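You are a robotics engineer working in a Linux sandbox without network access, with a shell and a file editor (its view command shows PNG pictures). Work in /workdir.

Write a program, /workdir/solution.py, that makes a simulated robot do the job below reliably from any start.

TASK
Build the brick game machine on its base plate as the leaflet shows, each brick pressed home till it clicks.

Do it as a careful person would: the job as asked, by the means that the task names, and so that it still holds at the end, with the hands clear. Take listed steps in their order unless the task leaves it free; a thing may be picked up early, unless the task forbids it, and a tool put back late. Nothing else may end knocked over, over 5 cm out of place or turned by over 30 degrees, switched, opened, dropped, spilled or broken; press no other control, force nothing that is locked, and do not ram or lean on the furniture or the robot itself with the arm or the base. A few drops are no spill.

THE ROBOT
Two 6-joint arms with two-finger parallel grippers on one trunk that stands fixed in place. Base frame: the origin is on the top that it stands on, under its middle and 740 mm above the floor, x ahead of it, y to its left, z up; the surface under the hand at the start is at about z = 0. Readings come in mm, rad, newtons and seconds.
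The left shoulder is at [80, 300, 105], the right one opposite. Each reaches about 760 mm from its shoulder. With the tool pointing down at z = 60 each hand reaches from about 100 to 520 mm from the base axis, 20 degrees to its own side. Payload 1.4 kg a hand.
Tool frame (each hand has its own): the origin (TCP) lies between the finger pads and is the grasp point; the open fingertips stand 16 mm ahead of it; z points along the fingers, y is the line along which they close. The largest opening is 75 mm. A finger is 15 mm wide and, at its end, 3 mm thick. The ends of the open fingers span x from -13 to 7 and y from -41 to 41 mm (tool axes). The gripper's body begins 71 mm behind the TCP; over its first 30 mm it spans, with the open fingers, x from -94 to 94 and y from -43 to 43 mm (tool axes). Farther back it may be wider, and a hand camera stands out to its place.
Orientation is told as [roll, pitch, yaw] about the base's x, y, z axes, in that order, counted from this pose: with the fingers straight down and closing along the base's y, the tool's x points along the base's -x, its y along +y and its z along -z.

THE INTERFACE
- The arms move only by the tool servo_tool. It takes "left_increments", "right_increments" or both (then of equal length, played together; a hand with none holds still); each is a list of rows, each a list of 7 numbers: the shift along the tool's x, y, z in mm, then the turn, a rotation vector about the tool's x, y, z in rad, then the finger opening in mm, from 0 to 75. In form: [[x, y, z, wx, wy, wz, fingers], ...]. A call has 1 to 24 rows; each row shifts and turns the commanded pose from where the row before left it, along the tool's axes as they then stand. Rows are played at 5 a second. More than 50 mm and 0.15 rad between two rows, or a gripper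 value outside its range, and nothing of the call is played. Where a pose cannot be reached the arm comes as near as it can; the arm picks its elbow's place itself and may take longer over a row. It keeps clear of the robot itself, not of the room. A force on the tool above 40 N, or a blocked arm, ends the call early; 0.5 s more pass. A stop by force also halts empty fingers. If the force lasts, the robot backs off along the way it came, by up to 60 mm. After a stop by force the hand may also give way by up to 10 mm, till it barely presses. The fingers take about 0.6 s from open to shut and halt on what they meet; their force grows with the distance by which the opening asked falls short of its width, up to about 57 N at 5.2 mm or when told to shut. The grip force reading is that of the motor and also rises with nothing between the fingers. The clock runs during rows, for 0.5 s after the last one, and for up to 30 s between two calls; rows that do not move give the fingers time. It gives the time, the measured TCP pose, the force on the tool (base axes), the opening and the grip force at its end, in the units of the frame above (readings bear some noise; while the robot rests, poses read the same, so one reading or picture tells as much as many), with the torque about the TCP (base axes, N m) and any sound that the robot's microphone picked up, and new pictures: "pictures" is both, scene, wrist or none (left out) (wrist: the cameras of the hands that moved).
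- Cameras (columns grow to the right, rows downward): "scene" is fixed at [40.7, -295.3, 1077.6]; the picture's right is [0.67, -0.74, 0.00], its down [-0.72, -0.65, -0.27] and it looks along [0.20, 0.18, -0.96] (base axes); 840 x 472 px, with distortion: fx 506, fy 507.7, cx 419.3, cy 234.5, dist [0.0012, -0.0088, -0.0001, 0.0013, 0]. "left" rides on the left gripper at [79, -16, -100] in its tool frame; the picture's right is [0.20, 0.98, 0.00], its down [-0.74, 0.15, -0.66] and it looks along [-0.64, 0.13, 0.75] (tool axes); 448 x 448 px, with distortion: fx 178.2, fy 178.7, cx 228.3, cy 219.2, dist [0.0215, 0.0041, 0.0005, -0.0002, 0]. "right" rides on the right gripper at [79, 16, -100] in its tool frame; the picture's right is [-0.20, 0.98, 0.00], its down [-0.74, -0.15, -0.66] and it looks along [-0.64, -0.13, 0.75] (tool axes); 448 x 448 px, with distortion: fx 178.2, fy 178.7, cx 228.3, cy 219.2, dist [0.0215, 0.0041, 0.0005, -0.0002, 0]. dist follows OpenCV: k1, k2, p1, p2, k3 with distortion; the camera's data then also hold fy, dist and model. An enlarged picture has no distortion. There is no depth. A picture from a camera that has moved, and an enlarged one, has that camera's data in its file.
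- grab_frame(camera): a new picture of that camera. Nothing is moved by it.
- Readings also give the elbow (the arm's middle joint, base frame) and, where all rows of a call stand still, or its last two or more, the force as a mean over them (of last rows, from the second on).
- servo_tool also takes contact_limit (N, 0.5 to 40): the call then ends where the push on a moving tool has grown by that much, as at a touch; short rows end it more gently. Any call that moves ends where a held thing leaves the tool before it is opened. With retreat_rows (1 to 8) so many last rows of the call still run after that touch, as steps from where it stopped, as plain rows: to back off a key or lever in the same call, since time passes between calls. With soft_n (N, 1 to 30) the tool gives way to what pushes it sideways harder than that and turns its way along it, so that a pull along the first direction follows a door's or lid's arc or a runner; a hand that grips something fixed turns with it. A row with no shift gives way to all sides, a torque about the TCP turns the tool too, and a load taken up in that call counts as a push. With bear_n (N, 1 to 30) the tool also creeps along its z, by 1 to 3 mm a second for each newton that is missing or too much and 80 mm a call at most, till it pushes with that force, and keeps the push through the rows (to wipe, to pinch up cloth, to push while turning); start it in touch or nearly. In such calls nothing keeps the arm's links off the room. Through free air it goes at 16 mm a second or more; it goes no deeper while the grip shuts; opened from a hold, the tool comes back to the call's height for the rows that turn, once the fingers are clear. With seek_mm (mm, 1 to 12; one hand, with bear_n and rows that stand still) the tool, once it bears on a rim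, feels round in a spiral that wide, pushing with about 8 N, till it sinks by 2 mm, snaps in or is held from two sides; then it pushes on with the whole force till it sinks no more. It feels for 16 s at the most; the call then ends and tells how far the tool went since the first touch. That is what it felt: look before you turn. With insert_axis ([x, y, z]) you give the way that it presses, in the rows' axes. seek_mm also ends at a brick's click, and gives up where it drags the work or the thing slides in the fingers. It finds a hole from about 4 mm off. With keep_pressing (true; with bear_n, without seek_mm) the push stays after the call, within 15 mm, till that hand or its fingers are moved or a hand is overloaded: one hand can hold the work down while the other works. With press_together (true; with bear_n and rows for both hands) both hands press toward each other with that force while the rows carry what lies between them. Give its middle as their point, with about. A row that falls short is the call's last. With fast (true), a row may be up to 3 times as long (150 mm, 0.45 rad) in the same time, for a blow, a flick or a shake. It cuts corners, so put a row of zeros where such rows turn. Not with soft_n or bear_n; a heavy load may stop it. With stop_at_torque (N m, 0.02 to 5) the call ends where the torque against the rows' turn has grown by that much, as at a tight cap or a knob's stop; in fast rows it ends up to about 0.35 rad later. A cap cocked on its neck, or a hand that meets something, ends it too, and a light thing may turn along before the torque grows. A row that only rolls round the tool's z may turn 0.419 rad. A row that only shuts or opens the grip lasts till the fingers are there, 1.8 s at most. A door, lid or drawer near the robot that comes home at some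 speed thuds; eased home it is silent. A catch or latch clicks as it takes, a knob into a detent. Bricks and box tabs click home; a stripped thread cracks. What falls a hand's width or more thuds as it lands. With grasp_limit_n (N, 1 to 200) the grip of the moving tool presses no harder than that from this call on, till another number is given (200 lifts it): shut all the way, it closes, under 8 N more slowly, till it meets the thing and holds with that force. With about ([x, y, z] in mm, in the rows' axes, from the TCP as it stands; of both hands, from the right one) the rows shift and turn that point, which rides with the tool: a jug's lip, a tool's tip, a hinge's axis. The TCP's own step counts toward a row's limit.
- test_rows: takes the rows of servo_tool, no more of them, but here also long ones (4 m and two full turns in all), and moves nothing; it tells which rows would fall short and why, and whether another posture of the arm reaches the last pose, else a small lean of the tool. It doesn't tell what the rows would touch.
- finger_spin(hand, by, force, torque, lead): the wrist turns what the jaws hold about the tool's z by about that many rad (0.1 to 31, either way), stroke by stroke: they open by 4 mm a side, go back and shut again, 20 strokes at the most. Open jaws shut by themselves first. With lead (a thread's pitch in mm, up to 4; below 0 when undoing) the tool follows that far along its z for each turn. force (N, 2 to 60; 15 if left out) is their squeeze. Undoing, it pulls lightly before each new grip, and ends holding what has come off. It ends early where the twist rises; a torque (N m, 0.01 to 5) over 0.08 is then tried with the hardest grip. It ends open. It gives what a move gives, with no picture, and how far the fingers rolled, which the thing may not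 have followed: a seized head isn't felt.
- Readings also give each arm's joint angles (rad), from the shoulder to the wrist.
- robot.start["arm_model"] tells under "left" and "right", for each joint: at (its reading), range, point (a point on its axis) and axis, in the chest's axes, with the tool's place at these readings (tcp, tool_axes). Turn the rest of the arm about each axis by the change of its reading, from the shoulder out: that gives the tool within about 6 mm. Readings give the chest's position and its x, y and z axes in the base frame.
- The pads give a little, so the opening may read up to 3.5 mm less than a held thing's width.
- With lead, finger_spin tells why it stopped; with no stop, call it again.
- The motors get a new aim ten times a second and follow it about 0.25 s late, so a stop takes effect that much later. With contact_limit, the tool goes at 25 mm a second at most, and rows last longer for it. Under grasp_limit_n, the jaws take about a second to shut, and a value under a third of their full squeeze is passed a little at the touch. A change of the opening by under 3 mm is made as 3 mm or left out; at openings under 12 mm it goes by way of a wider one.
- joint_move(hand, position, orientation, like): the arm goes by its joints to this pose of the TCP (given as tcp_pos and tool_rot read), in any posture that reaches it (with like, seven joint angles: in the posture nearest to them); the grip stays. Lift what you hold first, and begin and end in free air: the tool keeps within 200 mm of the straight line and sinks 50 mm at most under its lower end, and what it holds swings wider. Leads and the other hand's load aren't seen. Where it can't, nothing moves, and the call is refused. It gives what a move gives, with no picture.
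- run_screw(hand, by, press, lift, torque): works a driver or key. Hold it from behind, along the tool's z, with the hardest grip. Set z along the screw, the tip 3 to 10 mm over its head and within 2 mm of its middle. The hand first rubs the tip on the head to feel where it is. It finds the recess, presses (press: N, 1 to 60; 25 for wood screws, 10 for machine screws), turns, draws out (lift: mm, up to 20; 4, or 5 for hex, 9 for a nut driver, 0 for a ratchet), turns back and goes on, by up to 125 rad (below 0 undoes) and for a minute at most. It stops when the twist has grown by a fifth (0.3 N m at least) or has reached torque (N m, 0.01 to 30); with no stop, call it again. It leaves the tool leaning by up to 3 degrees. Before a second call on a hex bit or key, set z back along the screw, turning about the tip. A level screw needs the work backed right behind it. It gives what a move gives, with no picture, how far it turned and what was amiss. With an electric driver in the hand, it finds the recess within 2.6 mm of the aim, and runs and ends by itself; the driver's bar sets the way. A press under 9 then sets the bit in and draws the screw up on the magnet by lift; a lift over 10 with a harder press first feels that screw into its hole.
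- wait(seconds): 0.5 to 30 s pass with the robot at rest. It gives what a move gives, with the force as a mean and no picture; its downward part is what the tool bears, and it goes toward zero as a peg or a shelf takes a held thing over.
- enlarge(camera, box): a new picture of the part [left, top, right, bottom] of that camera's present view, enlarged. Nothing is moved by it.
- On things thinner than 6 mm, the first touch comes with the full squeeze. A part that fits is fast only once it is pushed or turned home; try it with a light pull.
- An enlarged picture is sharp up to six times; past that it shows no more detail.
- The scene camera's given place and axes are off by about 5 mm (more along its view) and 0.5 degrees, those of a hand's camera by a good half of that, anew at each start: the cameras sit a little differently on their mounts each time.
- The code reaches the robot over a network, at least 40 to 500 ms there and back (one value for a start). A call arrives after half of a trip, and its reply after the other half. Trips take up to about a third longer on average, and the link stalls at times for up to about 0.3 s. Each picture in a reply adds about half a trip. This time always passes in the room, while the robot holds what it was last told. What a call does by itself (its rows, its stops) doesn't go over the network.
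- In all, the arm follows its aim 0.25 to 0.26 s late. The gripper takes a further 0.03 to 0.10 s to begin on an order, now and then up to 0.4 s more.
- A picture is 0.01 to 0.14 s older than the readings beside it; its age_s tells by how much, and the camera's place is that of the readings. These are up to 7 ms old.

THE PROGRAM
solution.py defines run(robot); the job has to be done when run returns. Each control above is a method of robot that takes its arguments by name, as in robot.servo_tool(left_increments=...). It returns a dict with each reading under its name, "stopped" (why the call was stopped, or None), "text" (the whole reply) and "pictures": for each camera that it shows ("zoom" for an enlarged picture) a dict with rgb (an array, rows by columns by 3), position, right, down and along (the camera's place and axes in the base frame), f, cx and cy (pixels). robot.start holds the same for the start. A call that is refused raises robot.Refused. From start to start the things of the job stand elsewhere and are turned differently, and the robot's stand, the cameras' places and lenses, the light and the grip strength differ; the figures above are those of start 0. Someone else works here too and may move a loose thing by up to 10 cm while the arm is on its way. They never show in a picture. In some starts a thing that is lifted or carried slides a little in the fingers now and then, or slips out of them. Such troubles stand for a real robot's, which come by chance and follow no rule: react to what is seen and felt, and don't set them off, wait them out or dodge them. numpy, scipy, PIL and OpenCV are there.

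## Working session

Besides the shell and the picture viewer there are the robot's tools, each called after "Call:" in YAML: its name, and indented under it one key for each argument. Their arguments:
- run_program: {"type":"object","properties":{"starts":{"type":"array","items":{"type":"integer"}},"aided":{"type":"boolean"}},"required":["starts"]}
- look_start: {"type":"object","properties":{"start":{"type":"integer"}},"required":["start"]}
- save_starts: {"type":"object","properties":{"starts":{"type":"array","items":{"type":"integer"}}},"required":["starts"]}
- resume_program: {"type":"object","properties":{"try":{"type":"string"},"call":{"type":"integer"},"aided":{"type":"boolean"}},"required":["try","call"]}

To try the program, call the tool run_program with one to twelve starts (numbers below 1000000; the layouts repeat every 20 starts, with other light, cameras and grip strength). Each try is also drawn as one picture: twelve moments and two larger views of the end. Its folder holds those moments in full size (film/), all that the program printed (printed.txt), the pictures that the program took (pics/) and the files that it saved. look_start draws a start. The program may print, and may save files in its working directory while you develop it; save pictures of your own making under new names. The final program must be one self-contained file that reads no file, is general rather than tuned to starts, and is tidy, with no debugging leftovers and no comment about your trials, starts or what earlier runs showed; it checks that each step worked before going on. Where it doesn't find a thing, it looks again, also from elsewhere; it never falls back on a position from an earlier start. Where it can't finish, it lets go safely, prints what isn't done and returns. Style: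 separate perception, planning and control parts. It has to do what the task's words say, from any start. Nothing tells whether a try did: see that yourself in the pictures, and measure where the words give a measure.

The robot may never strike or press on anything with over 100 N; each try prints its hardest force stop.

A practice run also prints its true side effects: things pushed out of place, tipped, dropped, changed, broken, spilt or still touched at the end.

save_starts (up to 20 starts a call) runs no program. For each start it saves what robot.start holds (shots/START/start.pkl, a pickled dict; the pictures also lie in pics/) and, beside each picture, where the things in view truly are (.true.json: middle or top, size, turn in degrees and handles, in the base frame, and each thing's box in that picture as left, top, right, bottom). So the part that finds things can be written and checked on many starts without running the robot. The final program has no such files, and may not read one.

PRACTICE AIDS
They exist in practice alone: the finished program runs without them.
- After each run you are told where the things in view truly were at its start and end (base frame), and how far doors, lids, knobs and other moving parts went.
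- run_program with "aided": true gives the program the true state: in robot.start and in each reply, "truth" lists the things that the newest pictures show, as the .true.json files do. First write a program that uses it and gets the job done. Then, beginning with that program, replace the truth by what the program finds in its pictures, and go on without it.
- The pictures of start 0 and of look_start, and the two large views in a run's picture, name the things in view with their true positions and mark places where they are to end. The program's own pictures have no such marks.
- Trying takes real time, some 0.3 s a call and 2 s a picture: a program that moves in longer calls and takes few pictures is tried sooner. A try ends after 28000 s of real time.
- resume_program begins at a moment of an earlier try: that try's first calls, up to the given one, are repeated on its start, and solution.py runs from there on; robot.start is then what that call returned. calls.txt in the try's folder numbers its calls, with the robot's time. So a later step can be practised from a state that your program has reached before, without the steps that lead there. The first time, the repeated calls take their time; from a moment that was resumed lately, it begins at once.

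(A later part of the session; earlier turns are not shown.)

Call:
run_program:
  starts: [260,263,264,265,270,271,272,274,275,276,277,279]

```text
start 260: the program ran to its end; ended at 2114 s after 1645 calls; force stops 0; side effects: none; picture: runs/034_start260/film.png
truly, at the start (base frame, mm): grey base plate middle [312.0, -235.0, 14.0], turned -80.0 degrees; purple two-by-four brick middle [379.0, 136.0, 21.0], turned 146.0 degrees; purple two-by-four brick middle [501.0, 166.0, 21.0], turned -173.0 degrees; black two-by-two brick middle [336.0, -119.0, 21.0], turned 75.0 degrees; purple two-by-four brick middle [506.0, 18.0, 21.0], turned 79.0 degrees; purple one-by-two brick middle [89.0, -455.0, 12.0], turned 110.0 degrees; purple two-by-four brick middle [486.0, -87.0, 21.0], turned -148.0 degrees; purple two-by-four brick middle [216.0, 164.0, 17.0], turned -91.0 degrees; purple one-by-four brick middle [229.0, -538.0, 21.0], turned 55.0 degrees; teal two-by-four sloped brick middle [368.0, -458.0, 21.0], turned 128.0 degrees; black two-by-four building plate middle [387.0, -106.0, 14.0], turned -88.0 degrees; red round brick middle [211.0, 17.0, 8.0], turned 88.0 degrees; white one-by-two building plate middle [156.0, -57.0, 5.0], turned -43.0 degrees; teal two-by-four brick middle [371.0, -546.0, 21.0], turned -122.0 degrees; purple one-by-four brick middle [261.0, -129.0, 21.0], turned 0.0 degrees; yellow two-by-four brick middle [474.0, -476.0, 21.0], turned 86.0 degrees
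truly, at the end (base frame, mm): grey base plate middle [319.0, -231.0, 14.0], turned -80.0 degrees; purple two-by-four brick middle [335.0, -228.0, 46.0], turned 100.0 degrees; purple two-by-four brick middle [322.0, -246.0, 66.0], turned -170.0 degrees; black two-by-two brick middle [303.0, -233.0, 46.0], turned 100.0 degrees; purple two-by-four brick middle [316.0, -215.0, 66.0], turned -170.0 degrees; purple one-by-two brick middle [308.0, -257.0, 46.0], turned -170.0 degrees; purple two-by-four brick middle [303.0, -234.0, 27.0], turned -80.0 degrees; teal two-by-four sloped brick middle [319.0, -231.0, 85.0], turned -170.0 degrees; black two-by-four building plate middle [288.0, -236.0, 78.0], turned -80.0 degrees; red round brick middle [275.0, -214.0, 91.0], turned 140.0 degrees; white one-by-two building plate middle [282.0, -253.0, 85.0], turned -80.0 degrees; teal two-by-four brick middle [335.0, -228.0, 104.0], turned -80.0 degrees; yellow two-by-four brick middle [319.0, -230.0, 123.0], turned 100.0 degrees; purple two-by-four building plate middle [335.0, -228.0, 136.0], turned 100.0 degrees; beige project board middle [377.0, -216.0, 5.0], turned -90.0 degrees
built 17 t 2114 cpu 312

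start 263: the program ran to its end; ended at 3050 s after 1890 calls; force stops 3, the hardest at 48 N; side effects: none; picture: runs/034_start263/film.png
truly, at the start (base frame, mm): grey base plate middle [350.0, -5.0, 14.0], turned -88.0 degrees; purple two-by-four brick middle [339.0, 236.0, 21.0], turned 172.0 degrees; purple two-by-four brick middle [227.0, 385.0, 17.0], turned 90.0 degrees; black two-by-two brick middle [289.0, 382.0, 21.0], turned 41.0 degrees; purple two-by-four brick middle [408.0, 120.0, 21.0], turned -87.0 degrees; purple one-by-two brick middle [263.0, -259.0, 21.0], turned -163.0 degrees; purple one-by-two brick middle [191.0, 2.0, 12.0], turned -19.0 degrees; purple two-by-four brick middle [462.0, 34.0, 21.0], turned -89.0 degrees; purple two-by-four brick middle [536.0, 321.0, 21.0], turned -127.0 degrees; purple one-by-four brick middle [252.0, -371.0, 21.0], turned -110.0 degrees; teal two-by-four sloped brick middle [478.0, -283.0, 21.0], turned 144.0 degrees; black two-by-four building plate middle [399.0, -180.0, 14.0], turned 173.0 degrees; red round brick middle [268.0, 81.0, 21.0], turned 113.0 degrees; white one-by-two building plate middle [228.0, 269.0, 11.0], turned 159.0 degrees; teal two-by-four brick middle [396.0, -124.0, 21.0], turned 173.0 degrees; purple one-by-four brick middle [188.0, 148.0, 12.0], turned -109.0 degrees
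truly, at the end (base frame, mm): grey base plate middle [389.0, 476.0, 5.0], turned -36.0 degrees; purple two-by-four brick middle [398.0, 489.0, 18.0], turned 144.0 degrees; black two-by-two brick middle [379.0, 463.0, 37.0], turned 54.0 degrees; purple two-by-four brick middle [398.0, 489.0, 37.0], turned -36.0 degrees; purple one-by-two brick middle [399.0, 449.0, 37.0], turned 54.0 degrees; purple one-by-two brick middle [360.0, 477.0, 37.0], turned 54.0 degrees; purple two-by-four brick middle [376.0, 485.0, 57.0], turned 54.0 degrees; purple two-by-four brick middle [379.0, 463.0, 18.0], turned -36.0 degrees; teal two-by-four sloped brick middle [389.0, 476.0, 76.0], turned -126.0 degrees; black two-by-four building plate middle [370.0, 450.0, 69.0], turned 144.0 degrees; red round brick middle [345.0, 457.0, 82.0], turned -126.0 degrees; white one-by-two building plate middle [377.0, 434.0, 75.0], turned 143.0 degrees; teal two-by-four brick middle [398.0, 489.0, 96.0], turned -36.0 degrees; purple one-by-four brick middle [403.0, 495.0, 76.0], turned -36.0 degrees; yellow two-by-four brick middle [151.0, 19.0, 12.0], turned 178.0 degrees; purple two-by-four building plate middle [151.0, 3.0, 25.0], turned 179.0 degrees
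3029 Giving up: too many tries have failed
3049 Giving up: the left arm finds no way
built 16 t 3049 cpu 428

start 264: the program ran to its end; ended at 3601 s after 2181 calls; force stops 1, the hardest at 66 N; side effects: none; picture: runs/034_start264/film.png
truly, at the start (base frame, mm): grey base plate middle [381.0, -220.0, 14.0], turned -79.0 degrees; purple two-by-four brick middle [344.0, 196.0, 17.0], turned -180.0 degrees; purple two-by-four brick middle [508.0, 108.0, 21.0], turned -21.0 degrees; black two-by-two brick middle [340.0, 131.0, 21.0], turned 77.0 degrees; purple two-by-four brick middle [457.0, 201.0, 18.0], turned 73.0 degrees; purple one-by-two brick middle [94.0, -429.0, 12.0], turned 9.0 degrees; purple one-by-two brick middle [135.0, -310.0, 12.0], turned 59.0 degrees; purple two-by-four brick middle [489.0, -247.0, 21.0], turned -84.0 degrees; purple two-by-four brick middle [363.0, -84.0, 21.0], turned 48.0 degrees; purple one-by-four brick middle [151.0, -543.0, 12.0], turned 91.0 degrees; teal two-by-four sloped brick middle [418.0, -545.0, 21.0], turned -175.0 degrees; black two-by-four building plate middle [383.0, -462.0, 14.0], turned 125.0 degrees; red round brick middle [113.0, -54.0, 12.0], turned 41.0 degrees; white one-by-two building plate middle [154.0, -9.0, 5.0], turned -173.0 degrees; teal two-by-four brick middle [359.0, -343.0, 21.0], turned 89.0 degrees; yellow two-by-four brick middle [347.0, -557.0, 21.0], turned -9.0 degrees
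truly, at the end (base frame, mm): grey base plate middle [392.0, -217.0, 14.0], turned -78.0 degrees; purple two-by-four brick middle [398.0, 271.0, 12.0], turned -180.0 degrees; purple two-by-four brick middle [408.0, -214.0, 46.0], turned -78.0 degrees; black two-by-two brick middle [376.0, -220.0, 46.0], turned 12.0 degrees; purple two-by-four brick middle [457.0, 201.0, 18.0], turned 73.0 degrees; purple one-by-two brick middle [91.0, -407.0, 12.0], turned 7.0 degrees; purple one-by-two brick middle [135.0, -310.0, 12.0], turned 59.0 degrees; purple two-by-four brick middle [376.0, -221.0, 27.0], turned -78.0 degrees; purple two-by-four brick middle [407.0, -214.0, 27.0], turned 102.0 degrees; purple one-by-four brick middle [151.0, -543.0, 12.0], turned 91.0 degrees; teal two-by-four sloped brick middle [418.0, -545.0, 21.0], turned -175.0 degrees; black two-by-four building plate middle [383.0, -462.0, 14.0], turned 125.0 degrees; red round brick middle [113.0, -54.0, 12.0], turned 41.0 degrees; white one-by-two building plate middle [154.0, -9.0, 5.0], turned -173.0 degrees; teal two-by-four brick middle [359.0, -343.0, 21.0], turned 89.0 degrees; purple one-by-four brick middle [270.0, -56.0, 21.0], turned -108.0 degrees
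3601 LIMIT
built 4 t 3601 cpu 571

start 265: the program ran to its end; ended at 1643 s after 1321 calls; force stops 0; side effects: none; picture: runs/034_start265/film.png
truly, at the start (base frame, mm): grey base plate middle [318.0, 129.0, 14.0], turned -75.0 degrees; purple two-by-four brick middle [338.0, 477.0, 21.0], turned -67.0 degrees; purple two-by-four brick middle [346.0, 247.0, 21.0], turned -149.0 degrees; black two-by-two brick middle [490.0, 382.0, 16.0], turned 90.0 degrees; purple two-by-four brick middle [335.0, 378.0, 21.0], turned 37.0 degrees; purple one-by-two brick middle [90.0, -126.0, 12.0], turned -175.0 degrees; purple one-by-two brick middle [98.0, -48.0, 12.0], turned -1.0 degrees; purple two-by-four brick middle [454.0, 214.0, 21.0], turned -125.0 degrees; purple one-by-four brick middle [241.0, -182.0, 21.0], turned -68.0 degrees; teal two-by-four sloped brick middle [343.0, -267.0, 21.0], turned -124.0 degrees; black two-by-four building plate middle [336.0, -65.0, 14.0], turned -88.0 degrees; red round brick middle [140.0, 156.0, 12.0], turned -12.0 degrees; teal two-by-four brick middle [312.0, -177.0, 21.0], turned -119.0 degrees; purple one-by-four brick middle [187.0, 130.0, 21.0], turned -105.0 degrees; yellow two-by-four brick middle [401.0, -161.0, 21.0], turned 159.0 degrees; purple two-by-four building plate middle [268.0, 401.0, 14.0], turned 89.0 degrees
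truly, at the end (base frame, mm): grey base plate middle [319.0, 130.0, 14.0], turned -76.0 degrees; purple two-by-four brick middle [335.0, 134.0, 46.0], turned 104.0 degrees; purple two-by-four brick middle [304.0, 126.0, 27.0], turned -76.0 degrees; black two-by-two brick middle [304.0, 126.0, 46.0], turned 104.0 degrees; purple two-by-four brick middle [316.0, 146.0, 66.0], turned 14.0 degrees; purple one-by-two brick middle [310.0, 103.0, 46.0], turned -166.0 degrees; purple one-by-two brick middle [298.0, 150.0, 46.0], turned 14.0 degrees; purple two-by-four brick middle [323.0, 115.0, 66.0], turned -166.0 degrees; purple two-by-four brick middle [335.0, 134.0, 27.0], turned 104.0 degrees; purple one-by-four brick middle [343.0, 136.0, 123.0], turned -76.0 degrees; teal two-by-four sloped brick middle [319.0, 130.0, 85.0], turned -166.0 degrees; black two-by-four building plate middle [288.0, 122.0, 78.0], turned -76.0 degrees; red round brick middle [275.0, 144.0, 91.0], turned -17.0 degrees; white one-by-two building plate middle [284.0, 105.0, 85.0], turned -77.0 degrees; teal two-by-four brick middle [335.0, 134.0, 104.0], turned -76.0 degrees; purple one-by-four brick middle [343.0, 136.0, 85.0], turned -76.0 degrees
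built 17 t 1643 cpu 166

start 270: the program ran to its end; ended at 1697 s after 1211 calls; force stops 1, the hardest at 40 N; side effects: none; picture: runs/034_start270/film.png
truly, at the start (base frame, mm): grey base plate middle [349.0, -151.0, 14.0], turned -106.0 degrees; purple two-by-four brick middle [539.0, 191.0, 18.0], turned -43.0 degrees; purple two-by-four brick middle [314.0, 91.0, 21.0], turned 52.0 degrees; black two-by-two brick middle [269.0, 275.0, 21.0], turned -37.0 degrees; purple two-by-four brick middle [503.0, 275.0, 21.0], turned -19.0 degrees; purple one-by-two brick middle [215.0, -193.0, 18.0], turned 144.0 degrees; purple two-by-four brick middle [446.0, -5.0, 21.0], turned -127.0 degrees; purple two-by-four brick middle [407.0, 293.0, 19.0], turned 96.0 degrees; purple one-by-four brick middle [211.0, -354.0, 18.0], turned -162.0 degrees; teal two-by-four sloped brick middle [312.0, -401.0, 21.0], turned -177.0 degrees; black two-by-four building plate middle [443.0, -359.0, 14.0], turned -84.0 degrees; red round brick middle [197.0, 86.0, 12.0], turned 88.0 degrees; white one-by-two building plate middle [102.0, 147.0, 5.0], turned -172.0 degrees; teal two-by-four brick middle [365.0, -52.0, 21.0], turned -165.0 degrees; purple one-by-four brick middle [145.0, 44.0, 12.0], turned 134.0 degrees; yellow two-by-four brick middle [375.0, -398.0, 21.0], turned 96.0 degrees
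truly, at the end (base frame, mm): grey base plate middle [364.0, -155.0, 14.0], turned -101.0 degrees; purple two-by-four brick middle [361.0, -171.0, 66.0], turned -11.0 degrees; purple two-by-four brick middle [380.0, -158.0, 27.0], turned 79.0 degrees; black two-by-two brick middle [348.0, -152.0, 46.0], turned -11.0 degrees; purple two-by-four brick middle [380.0, -158.0, 46.0], turned -101.0 degrees; purple one-by-two brick middle [353.0, -129.0, 46.0], turned 169.0 degrees; purple one-by-two brick middle [344.0, -176.0, 46.0], turned -11.0 degrees; purple two-by-four brick middle [348.0, -152.0, 27.0], turned -101.0 degrees; purple two-by-four brick middle [367.0, -140.0, 66.0], turned -11.0 degrees; purple one-by-four brick middle [388.0, -160.0, 123.0], turned -101.0 degrees; teal two-by-four sloped brick middle [364.0, -155.0, 85.0], turned 169.0 degrees; black two-by-four building plate middle [332.0, -149.0, 78.0], turned -101.0 degrees; red round brick middle [329.0, -124.0, 91.0], turned 163.0 degrees; white one-by-two building plate middle [322.0, -164.0, 85.0], turned 79.0 degrees; teal two-by-four brick middle [380.0, -158.0, 104.0], turned -101.0 degrees; purple one-by-four brick middle [387.0, -160.0, 85.0], turned 79.0 degrees
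built 17 t 1696 cpu 174

start 271: the program ran to its end; ended at 3607 s after 1466 calls; force stops 3, the hardest at 52 N; side effects: none; picture: runs/034_start271/film.png
truly, at the start (base frame, mm): grey base plate middle [330.0, -62.0, 14.0], turned 86.0 degrees; purple two-by-four brick middle [445.0, 290.0, 20.0], turned -124.0 degrees; purple two-by-four brick middle [371.0, 275.0, 21.0], turned 90.0 degrees; black two-by-two brick middle [399.0, 34.0, 21.0], turned -59.0 degrees; purple two-by-four brick middle [520.0, 167.0, 21.0], turned 84.0 degrees; purple one-by-two brick middle [288.0, -460.0, 21.0], turned 150.0 degrees; purple one-by-two brick middle [199.0, -23.0, 8.0], turned -92.0 degrees; purple two-by-four brick middle [481.0, 71.0, 21.0], turned -3.0 degrees; purple two-by-four brick middle [427.0, 190.0, 21.0], turned -37.0 degrees; purple one-by-four brick middle [96.0, -459.0, 12.0], turned 2.0 degrees; teal two-by-four sloped brick middle [313.0, -387.0, 21.0], turned -174.0 degrees; black two-by-four building plate middle [335.0, -201.0, 14.0], turned 65.0 degrees; red round brick middle [187.0, -228.0, 12.0], turned -60.0 degrees; white one-by-two building plate middle [218.0, 132.0, 12.0], turned 170.0 degrees; teal two-by-four brick middle [488.0, -348.0, 21.0], turned 131.0 degrees; purple one-by-four brick middle [230.0, 214.0, 21.0], turned 118.0 degrees
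truly, at the end (base frame, mm): grey base plate middle [192.0, -37.0, 11.0], turned 63.0 degrees; purple two-by-four brick middle [195.0, -23.0, 63.0], turned 153.0 degrees; purple two-by-four brick middle [177.0, -30.0, 23.0], turned 63.0 degrees; purple two-by-four brick middle [180.0, -52.0, 62.0], turned -27.0 degrees; purple one-by-two brick middle [164.0, -51.0, 41.0], turned 153.0 degrees; purple two-by-four brick middle [203.0, -45.0, 44.0], turned -117.0 degrees; purple two-by-four brick middle [205.0, -45.0, 25.0], turned -117.0 degrees; purple one-by-four brick middle [96.0, -459.0, 12.0], turned 2.0 degrees; teal two-by-four sloped brick middle [313.0, -387.0, 21.0], turned -174.0 degrees; black two-by-four building plate middle [335.0, -201.0, 14.0], turned 66.0 degrees; red round brick middle [187.0, -228.0, 12.0], turned -60.0 degrees; white one-by-two building plate middle [218.0, 132.0, 12.0], turned 169.0 degrees; teal two-by-four brick middle [488.0, -348.0, 21.0], turned 131.0 degrees; purple one-by-four brick middle [230.0, 214.0, 21.0], turned 118.0 degrees; yellow two-by-four brick middle [397.0, -466.0, 21.0], turned -154.0 degrees; purple two-by-four building plate middle [305.0, 293.0, 13.0], turned 140.0 degrees
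3607 LIMIT
built 7 t 3607 cpu 648

start 272: the program ran to its end; ended at 3605 s after 2089 calls; force stops 3, the hardest at 46 N; side effects: cabinet is still touched; cabinet is still touched; cabinet is still touched; picture: runs/034_start272/film.png
truly, at the start (base frame, mm): grey base plate middle [336.0, -84.0, 14.0], turned 91.0 degrees; purple two-by-four brick middle [383.0, 24.0, 21.0], turned -68.0 degrees; purple two-by-four brick middle [371.0, 117.0, 21.0], turned 85.0 degrees; black two-by-two brick middle [385.0, -165.0, 21.0], turned -162.0 degrees; purple two-by-four brick middle [459.0, 239.0, 21.0], turned -48.0 degrees; purple one-by-two brick middle [243.0, -485.0, 21.0], turned -126.0 degrees; purple one-by-two brick middle [232.0, -82.0, 21.0], turned 88.0 degrees; purple two-by-four brick middle [458.0, -121.0, 21.0], turned -173.0 degrees; purple two-by-four brick middle [322.0, 104.0, 21.0], turned 92.0 degrees; purple one-by-four brick middle [146.0, -349.0, 12.0], turned -105.0 degrees; teal two-by-four sloped brick middle [396.0, -444.0, 21.0], turned 95.0 degrees; black two-by-four building plate middle [472.0, -405.0, 14.0], turned -63.0 degrees; red round brick middle [144.0, 189.0, 12.0], turned 52.0 degrees; white one-by-two building plate middle [237.0, -131.0, 14.0], turned -157.0 degrees; teal two-by-four brick middle [321.0, -266.0, 21.0], turned 93.0 degrees; purple one-by-four brick middle [124.0, 78.0, 12.0], turned 135.0 degrees
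truly, at the end (base frame, mm): grey base plate middle [194.0, -282.0, 11.0], turned 157.0 degrees; purple two-by-four brick middle [204.0, -288.0, 64.0], turned 67.0 degrees; purple two-by-four brick middle [197.0, -267.0, 44.0], turned -23.0 degrees; purple two-by-four brick middle [175.0, -276.0, 61.0], turned -113.0 degrees; black two-by-four building plate middle [314.0, -323.0, 25.0], turned -87.0 degrees; teal two-by-four brick middle [192.0, -267.0, 101.0], turned 157.0 degrees; yellow two-by-four brick middle [233.0, -302.0, 307.0], turned -91.0 degrees; purple two-by-four building plate middle [248.0, -302.0, 322.0], turned 89.0 degrees; beige project board middle [375.0, -115.0, 5.0], turned -90.0 degrees
3605 LIMIT
built 16 t 3605 cpu 711

start 274: the program ran to its end; ended at 2723 s after 1912 calls; force stops 1, the hardest at 40 N; side effects: none; picture: runs/034_start274/film.png
truly, at the start (base frame, mm): grey base plate middle [382.0, -222.0, 14.0], turned -18.0 degrees; purple two-by-four brick middle [320.0, 88.0, 21.0], turned 54.0 degrees; purple two-by-four brick middle [382.0, -112.0, 21.0], turned 82.0 degrees; black two-by-two brick middle [395.0, 35.0, 21.0], turned -146.0 degrees; purple two-by-four brick middle [473.0, 82.0, 21.0], turned 143.0 degrees; purple one-by-two brick middle [192.0, -554.0, 12.0], turned 143.0 degrees; purple one-by-two brick middle [218.0, -268.0, 8.0], turned 104.0 degrees; purple two-by-four brick middle [484.0, -18.0, 21.0], turned 118.0 degrees; purple two-by-four brick middle [326.0, -7.0, 21.0], turned 93.0 degrees; purple one-by-four brick middle [99.0, -515.0, 12.0], turned -52.0 degrees; teal two-by-four sloped brick middle [447.0, -551.0, 21.0], turned 9.0 degrees; black two-by-four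 building plate middle [479.0, -465.0, 14.0], turned 163.0 degrees; red round brick middle [258.0, -155.0, 21.0], turned -152.0 degrees; white one-by-two building plate middle [150.0, -291.0, 5.0], turned 11.0 degrees; teal two-by-four brick middle [395.0, -313.0, 21.0], turned 3.0 degrees; purple one-by-four brick middle [205.0, -24.0, 8.0], turned 84.0 degrees
truly, at the end (base frame, mm): grey base plate middle [386.0, -227.0, 14.0], turned -17.0 degrees; purple two-by-four brick middle [402.0, -232.0, 46.0], turned 73.0 degrees; purple two-by-four brick middle [371.0, -223.0, 27.0], turned 73.0 degrees; black two-by-two brick middle [371.0, -223.0, 46.0], turned 163.0 degrees; purple two-by-four brick middle [382.0, -243.0, 66.0], turned 163.0 degrees; purple one-by-two brick middle [378.0, -200.0, 46.0], turned -17.0 degrees; purple one-by-two brick middle [364.0, -246.0, 46.0], turned -17.0 degrees; purple two-by-four brick middle [391.0, -212.0, 66.0], turned 163.0 degrees; purple two-by-four brick middle [401.0, -232.0, 27.0], turned 73.0 degrees; purple one-by-four brick middle [409.0, -234.0, 85.0], turned 73.0 degrees; teal two-by-four sloped brick middle [386.0, -227.0, 85.0], turned 163.0 degrees; black two-by-four building plate middle [356.0, -218.0, 78.0], turned -107.0 degrees; red round brick middle [258.0, -155.0, 21.0], turned -152.0 degrees; white one-by-two building plate middle [124.0, -273.0, 5.0], turned 15.0 degrees; teal two-by-four brick middle [395.0, -313.0, 21.0], turned 3.0 degrees; purple one-by-four brick middle [205.0, -24.0, 8.0], turned 84.0 degrees
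2716 Giving up: too many tries have failed
built 11 t 2723 cpu 564

start 275: the program ran to its end; ended at 3602 s after 2024 calls; force stops 4, the hardest at 51 N; side effects: none; picture: runs/034_start275/film.png
truly, at the start (base frame, mm): grey base plate middle [349.0, 38.0, 14.0], turned 94.0 degrees; purple two-by-four brick middle [529.0, 269.0, 20.0], turned -13.0 degrees; purple two-by-four brick middle [385.0, 379.0, 21.0], turned -17.0 degrees; black two-by-two brick middle [372.0, 125.0, 21.0], turned 55.0 degrees; purple two-by-four brick middle [383.0, 282.0, 21.0], turned 41.0 degrees; purple one-by-two brick middle [288.0, -392.0, 21.0], turned 28.0 degrees; purple one-by-two brick middle [156.0, 140.0, 12.0], turned -151.0 degrees; purple two-by-four brick middle [460.0, -23.0, 21.0], turned -61.0 degrees; purple two-by-four brick middle [398.0, 186.0, 21.0], turned -167.0 degrees; purple one-by-four brick middle [228.0, -357.0, 21.0], turned -99.0 degrees; teal two-by-four sloped brick middle [317.0, -291.0, 21.0], turned -5.0 degrees; black two-by-four building plate middle [360.0, -176.0, 14.0], turned -143.0 degrees; white one-by-two building plate middle [187.0, 0.0, 5.0], turned -112.0 degrees; teal two-by-four brick middle [370.0, -258.0, 21.0], turned -80.0 degrees; purple one-by-four brick middle [217.0, 193.0, 19.0], turned 22.0 degrees; yellow two-by-four brick middle [444.0, -255.0, 21.0], turned 137.0 degrees
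truly, at the end (base frame, mm): grey base plate middle [61.0, 111.0, 5.0], turned 71.0 degrees; purple two-by-four brick middle [56.0, 96.0, 57.0], turned -19.0 degrees; purple two-by-four brick middle [46.0, 116.0, 18.0], turned -109.0 degrees; black two-by-two brick middle [46.0, 116.0, 37.0], turned 71.0 degrees; purple two-by-four brick middle [76.0, 106.0, 18.0], turned -109.0 degrees; purple two-by-four brick middle [76.0, 106.0, 37.0], turned 71.0 degrees; purple one-by-four brick middle [146.0, -85.0, 12.0], turned -36.0 degrees; teal two-by-four sloped brick middle [61.0, 111.0, 76.0], turned 161.0 degrees; black two-by-four building plate middle [31.0, 121.0, 70.0], turned -109.0 degrees; red round brick middle [31.0, 147.0, 82.0], turned -179.0 degrees; white one-by-two building plate middle [18.0, 109.0, 76.0], turned -109.0 degrees; teal two-by-four brick middle [76.0, 106.0, 95.0], turned 71.0 degrees; purple one-by-four brick middle [84.0, 103.0, 76.0], turned 71.0 degrees; yellow two-by-four brick middle [160.0, -65.0, 12.0], turned -36.0 degrees; purple two-by-four building plate middle [151.0, -78.0, 25.0], turned -36.0 degrees; beige project board middle [391.0, -12.0, 5.0], turned -91.0 degrees
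3602 LIMIT
built 16 t 3602 cpu 483

start 276: the program ran to its end; ended at 1343 s after 781 calls; force stops 0; side effects: none; picture: runs/034_start276/film.png
truly, at the start (base frame, mm): grey base plate middle [265.0, -69.0, 14.0], turned -111.0 degrees; purple two-by-four brick middle [398.0, 352.0, 17.0], turned 9.0 degrees; purple two-by-four brick middle [277.0, 342.0, 19.0], turned 125.0 degrees; purple two-by-four brick middle [465.0, 215.0, 21.0], turned -3.0 degrees; purple one-by-two brick middle [211.0, -308.0, 21.0], turned -97.0 degrees; purple one-by-two brick middle [161.0, -268.0, 17.0], turned 149.0 degrees; purple two-by-four brick middle [409.0, 101.0, 21.0], turned 129.0 degrees; purple two-by-four brick middle [272.0, 154.0, 21.0], turned 92.0 degrees; purple one-by-four brick middle [154.0, -437.0, 8.0], turned 78.0 degrees; teal two-by-four sloped brick middle [434.0, -305.0, 21.0], turned 84.0 degrees; black two-by-four building plate middle [286.0, -331.0, 14.0], turned 91.0 degrees; red round brick middle [147.0, 53.0, 8.0], turned 88.0 degrees; white one-by-two building plate middle [165.0, -5.0, 11.0], turned 132.0 degrees; teal two-by-four brick middle [371.0, -404.0, 21.0], turned -123.0 degrees; purple one-by-four brick middle [131.0, 103.0, 12.0], turned 3.0 degrees; yellow two-by-four brick middle [353.0, -194.0, 21.0], turned -41.0 degrees
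truly, at the end (base frame, mm): grey base plate middle [355.0, -38.0, 14.0], turned -113.0 degrees; purple two-by-four brick middle [398.0, 352.0, 17.0], turned 9.0 degrees; purple two-by-four brick middle [277.0, 342.0, 19.0], turned 125.0 degrees; purple two-by-four brick middle [370.0, -44.0, 27.0], turned -113.0 degrees; purple one-by-two brick middle [184.0, -52.0, 21.0], turned 25.0 degrees; purple one-by-two brick middle [161.0, -268.0, 17.0], turned 149.0 degrees; purple two-by-four brick middle [341.0, -31.0, 27.0], turned 67.0 degrees; purple two-by-four brick middle [370.0, -44.0, 46.0], turned 67.0 degrees; purple one-by-four brick middle [154.0, -437.0, 8.0], turned 78.0 degrees; teal two-by-four sloped brick middle [434.0, -305.0, 21.0], turned 84.0 degrees; black two-by-four building plate middle [286.0, -331.0, 14.0], turned 91.0 degrees; red round brick middle [147.0, 53.0, 8.0], turned 88.0 degrees; white one-by-two building plate middle [165.0, -5.0, 11.0], turned 132.0 degrees; teal two-by-four brick middle [371.0, -404.0, 21.0], turned -123.0 degrees; purple one-by-four brick middle [131.0, 103.0, 12.0], turned 3.0 degrees; yellow two-by-four brick middle [353.0, -194.0, 21.0], turned -41.0 degrees
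1337 Giving up: too many tries have failed
built 4 t 1343 cpu 286

start 277: the program ran to its end; ended at 1926 s after 1488 calls; force stops 0; side effects: none; picture: runs/034_start277/film.png
truly, at the start (base frame, mm): grey base plate middle [371.0, -239.0, 14.0], turned 160.0 degrees; purple two-by-four brick middle [338.0, 85.0, 21.0], turned -150.0 degrees; purple two-by-four brick middle [451.0, 192.0, 19.0], turned -65.0 degrees; black two-by-two brick middle [314.0, -114.0, 21.0], turned -57.0 degrees; purple two-by-four brick middle [516.0, 83.0, 21.0], turned 101.0 degrees; purple one-by-two brick middle [309.0, -589.0, 21.0], turned 92.0 degrees; purple one-by-two brick middle [277.0, -394.0, 21.0], turned -106.0 degrees; purple two-by-four brick middle [498.0, -55.0, 21.0], turned 77.0 degrees; purple two-by-four brick middle [260.0, 212.0, 17.0], turned -45.0 degrees; purple one-by-four brick middle [119.0, -494.0, 12.0], turned 75.0 degrees; teal two-by-four sloped brick middle [459.0, -472.0, 21.0], turned 173.0 degrees; black two-by-four building plate middle [336.0, -373.0, 14.0], turned 73.0 degrees; red round brick middle [209.0, 122.0, 8.0], turned 90.0 degrees; white one-by-two building plate middle [191.0, -91.0, 5.0], turned 87.0 degrees; teal two-by-four brick middle [404.0, -59.0, 21.0], turned -3.0 degrees; purple one-by-four brick middle [209.0, 34.0, 18.0], turned 138.0 degrees
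truly, at the end (base frame, mm): grey base plate middle [385.0, -242.0, 14.0], turned 157.0 degrees; purple two-by-four brick middle [399.0, -248.0, 27.0], turned -113.0 degrees; purple two-by-four brick middle [378.0, -256.0, 66.0], turned -23.0 degrees; black two-by-two brick middle [370.0, -235.0, 46.0], turned -23.0 degrees; purple two-by-four brick middle [399.0, -248.0, 46.0], turned 67.0 degrees; purple one-by-two brick middle [360.0, -257.0, 46.0], turned 157.0 degrees; purple one-by-two brick middle [379.0, -213.0, 46.0], turned -23.0 degrees; purple two-by-four brick middle [370.0, -235.0, 27.0], turned 67.0 degrees; purple one-by-four brick middle [407.0, -251.0, 85.0], turned -113.0 degrees; teal two-by-four sloped brick middle [385.0, -242.0, 85.0], turned 157.0 degrees; black two-by-four building plate middle [355.0, -229.0, 78.0], turned 67.0 degrees; red round brick middle [357.0, -204.0, 91.0], turned -68.0 degrees; white one-by-two building plate middle [342.0, -241.0, 85.0], turned 67.0 degrees; teal two-by-four brick middle [399.0, -248.0, 104.0], turned 67.0 degrees; purple one-by-four brick middle [407.0, -251.0, 123.0], turned 67.0 degrees; yellow two-by-four brick middle [385.0, -242.0, 123.0], turned -113.0 degrees
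built 17 t 1926 cpu 367

start 279: the program ran to its end; ended at 3112 s after 1701 calls; force stops 0; side effects: none; picture: runs/034_start279/film.png
truly, at the start (base frame, mm): grey base plate middle [366.0, 6.0, 14.0], turned 68.0 degrees; purple two-by-four brick middle [426.0, 350.0, 21.0], turned -15.0 degrees; purple two-by-four brick middle [238.0, 382.0, 21.0], turned 162.0 degrees; black two-by-two brick middle [313.0, 110.0, 21.0], turned 118.0 degrees; purple two-by-four brick middle [500.0, 312.0, 21.0], turned -110.0 degrees; purple one-by-two brick middle [302.0, -390.0, 21.0], turned -2.0 degrees; purple one-by-two brick middle [240.0, 25.0, 21.0], turned 174.0 degrees; purple two-by-four brick middle [508.0, 31.0, 21.0], turned 114.0 degrees; purple two-by-four brick middle [322.0, 204.0, 21.0], turned 92.0 degrees; purple one-by-four brick middle [209.0, -234.0, 12.0], turned -86.0 degrees; teal two-by-four sloped brick middle [319.0, -286.0, 21.0], turned -26.0 degrees; black two-by-four building plate middle [466.0, -260.0, 14.0], turned 15.0 degrees; red round brick middle [114.0, 186.0, 12.0], turned 128.0 degrees; white one-by-two building plate middle [170.0, -126.0, 5.0], turned -71.0 degrees; teal two-by-four brick middle [363.0, -165.0, 21.0], turned -78.0 degrees; purple one-by-four brick middle [239.0, 129.0, 21.0], turned -125.0 degrees
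truly, at the end (base frame, mm): grey base plate middle [158.0, -39.0, 5.0], turned 41.0 degrees; purple two-by-four brick middle [169.0, -51.0, 37.0], turned -139.0 degrees; purple two-by-four brick middle [148.0, -27.0, 18.0], turned 41.0 degrees; black two-by-two brick middle [148.0, -27.0, 37.0], turned 131.0 degrees; purple two-by-four brick middle [170.0, -28.0, 57.0], turned 131.0 degrees; purple one-by-two brick middle [130.0, -42.0, 37.0], turned 131.0 degrees; purple two-by-four brick middle [146.0, -49.0, 57.0], turned -49.0 degrees; purple two-by-four brick middle [169.0, -51.0, 18.0], turned 41.0 degrees; purple one-by-four brick middle [209.0, -234.0, 12.0], turned -86.0 degrees; teal two-by-four sloped brick middle [319.0, -286.0, 21.0], turned -26.0 degrees; black two-by-four building plate middle [466.0, -260.0, 14.0], turned 15.0 degrees; red round brick middle [114.0, 186.0, 12.0], turned 128.0 degrees; white one-by-two building plate middle [170.0, -126.0, 5.0], turned -71.0 degrees; teal two-by-four brick middle [363.0, -165.0, 21.0], turned -78.0 degrees; purple one-by-four brick middle [239.0, 129.0, 21.0], turned -125.0 degrees; yellow two-by-four brick middle [388.0, -263.0, 21.0], turned -87.0 degrees
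3097 Giving up: too many tries have failed
built 7 t 3112 cpu 570
```

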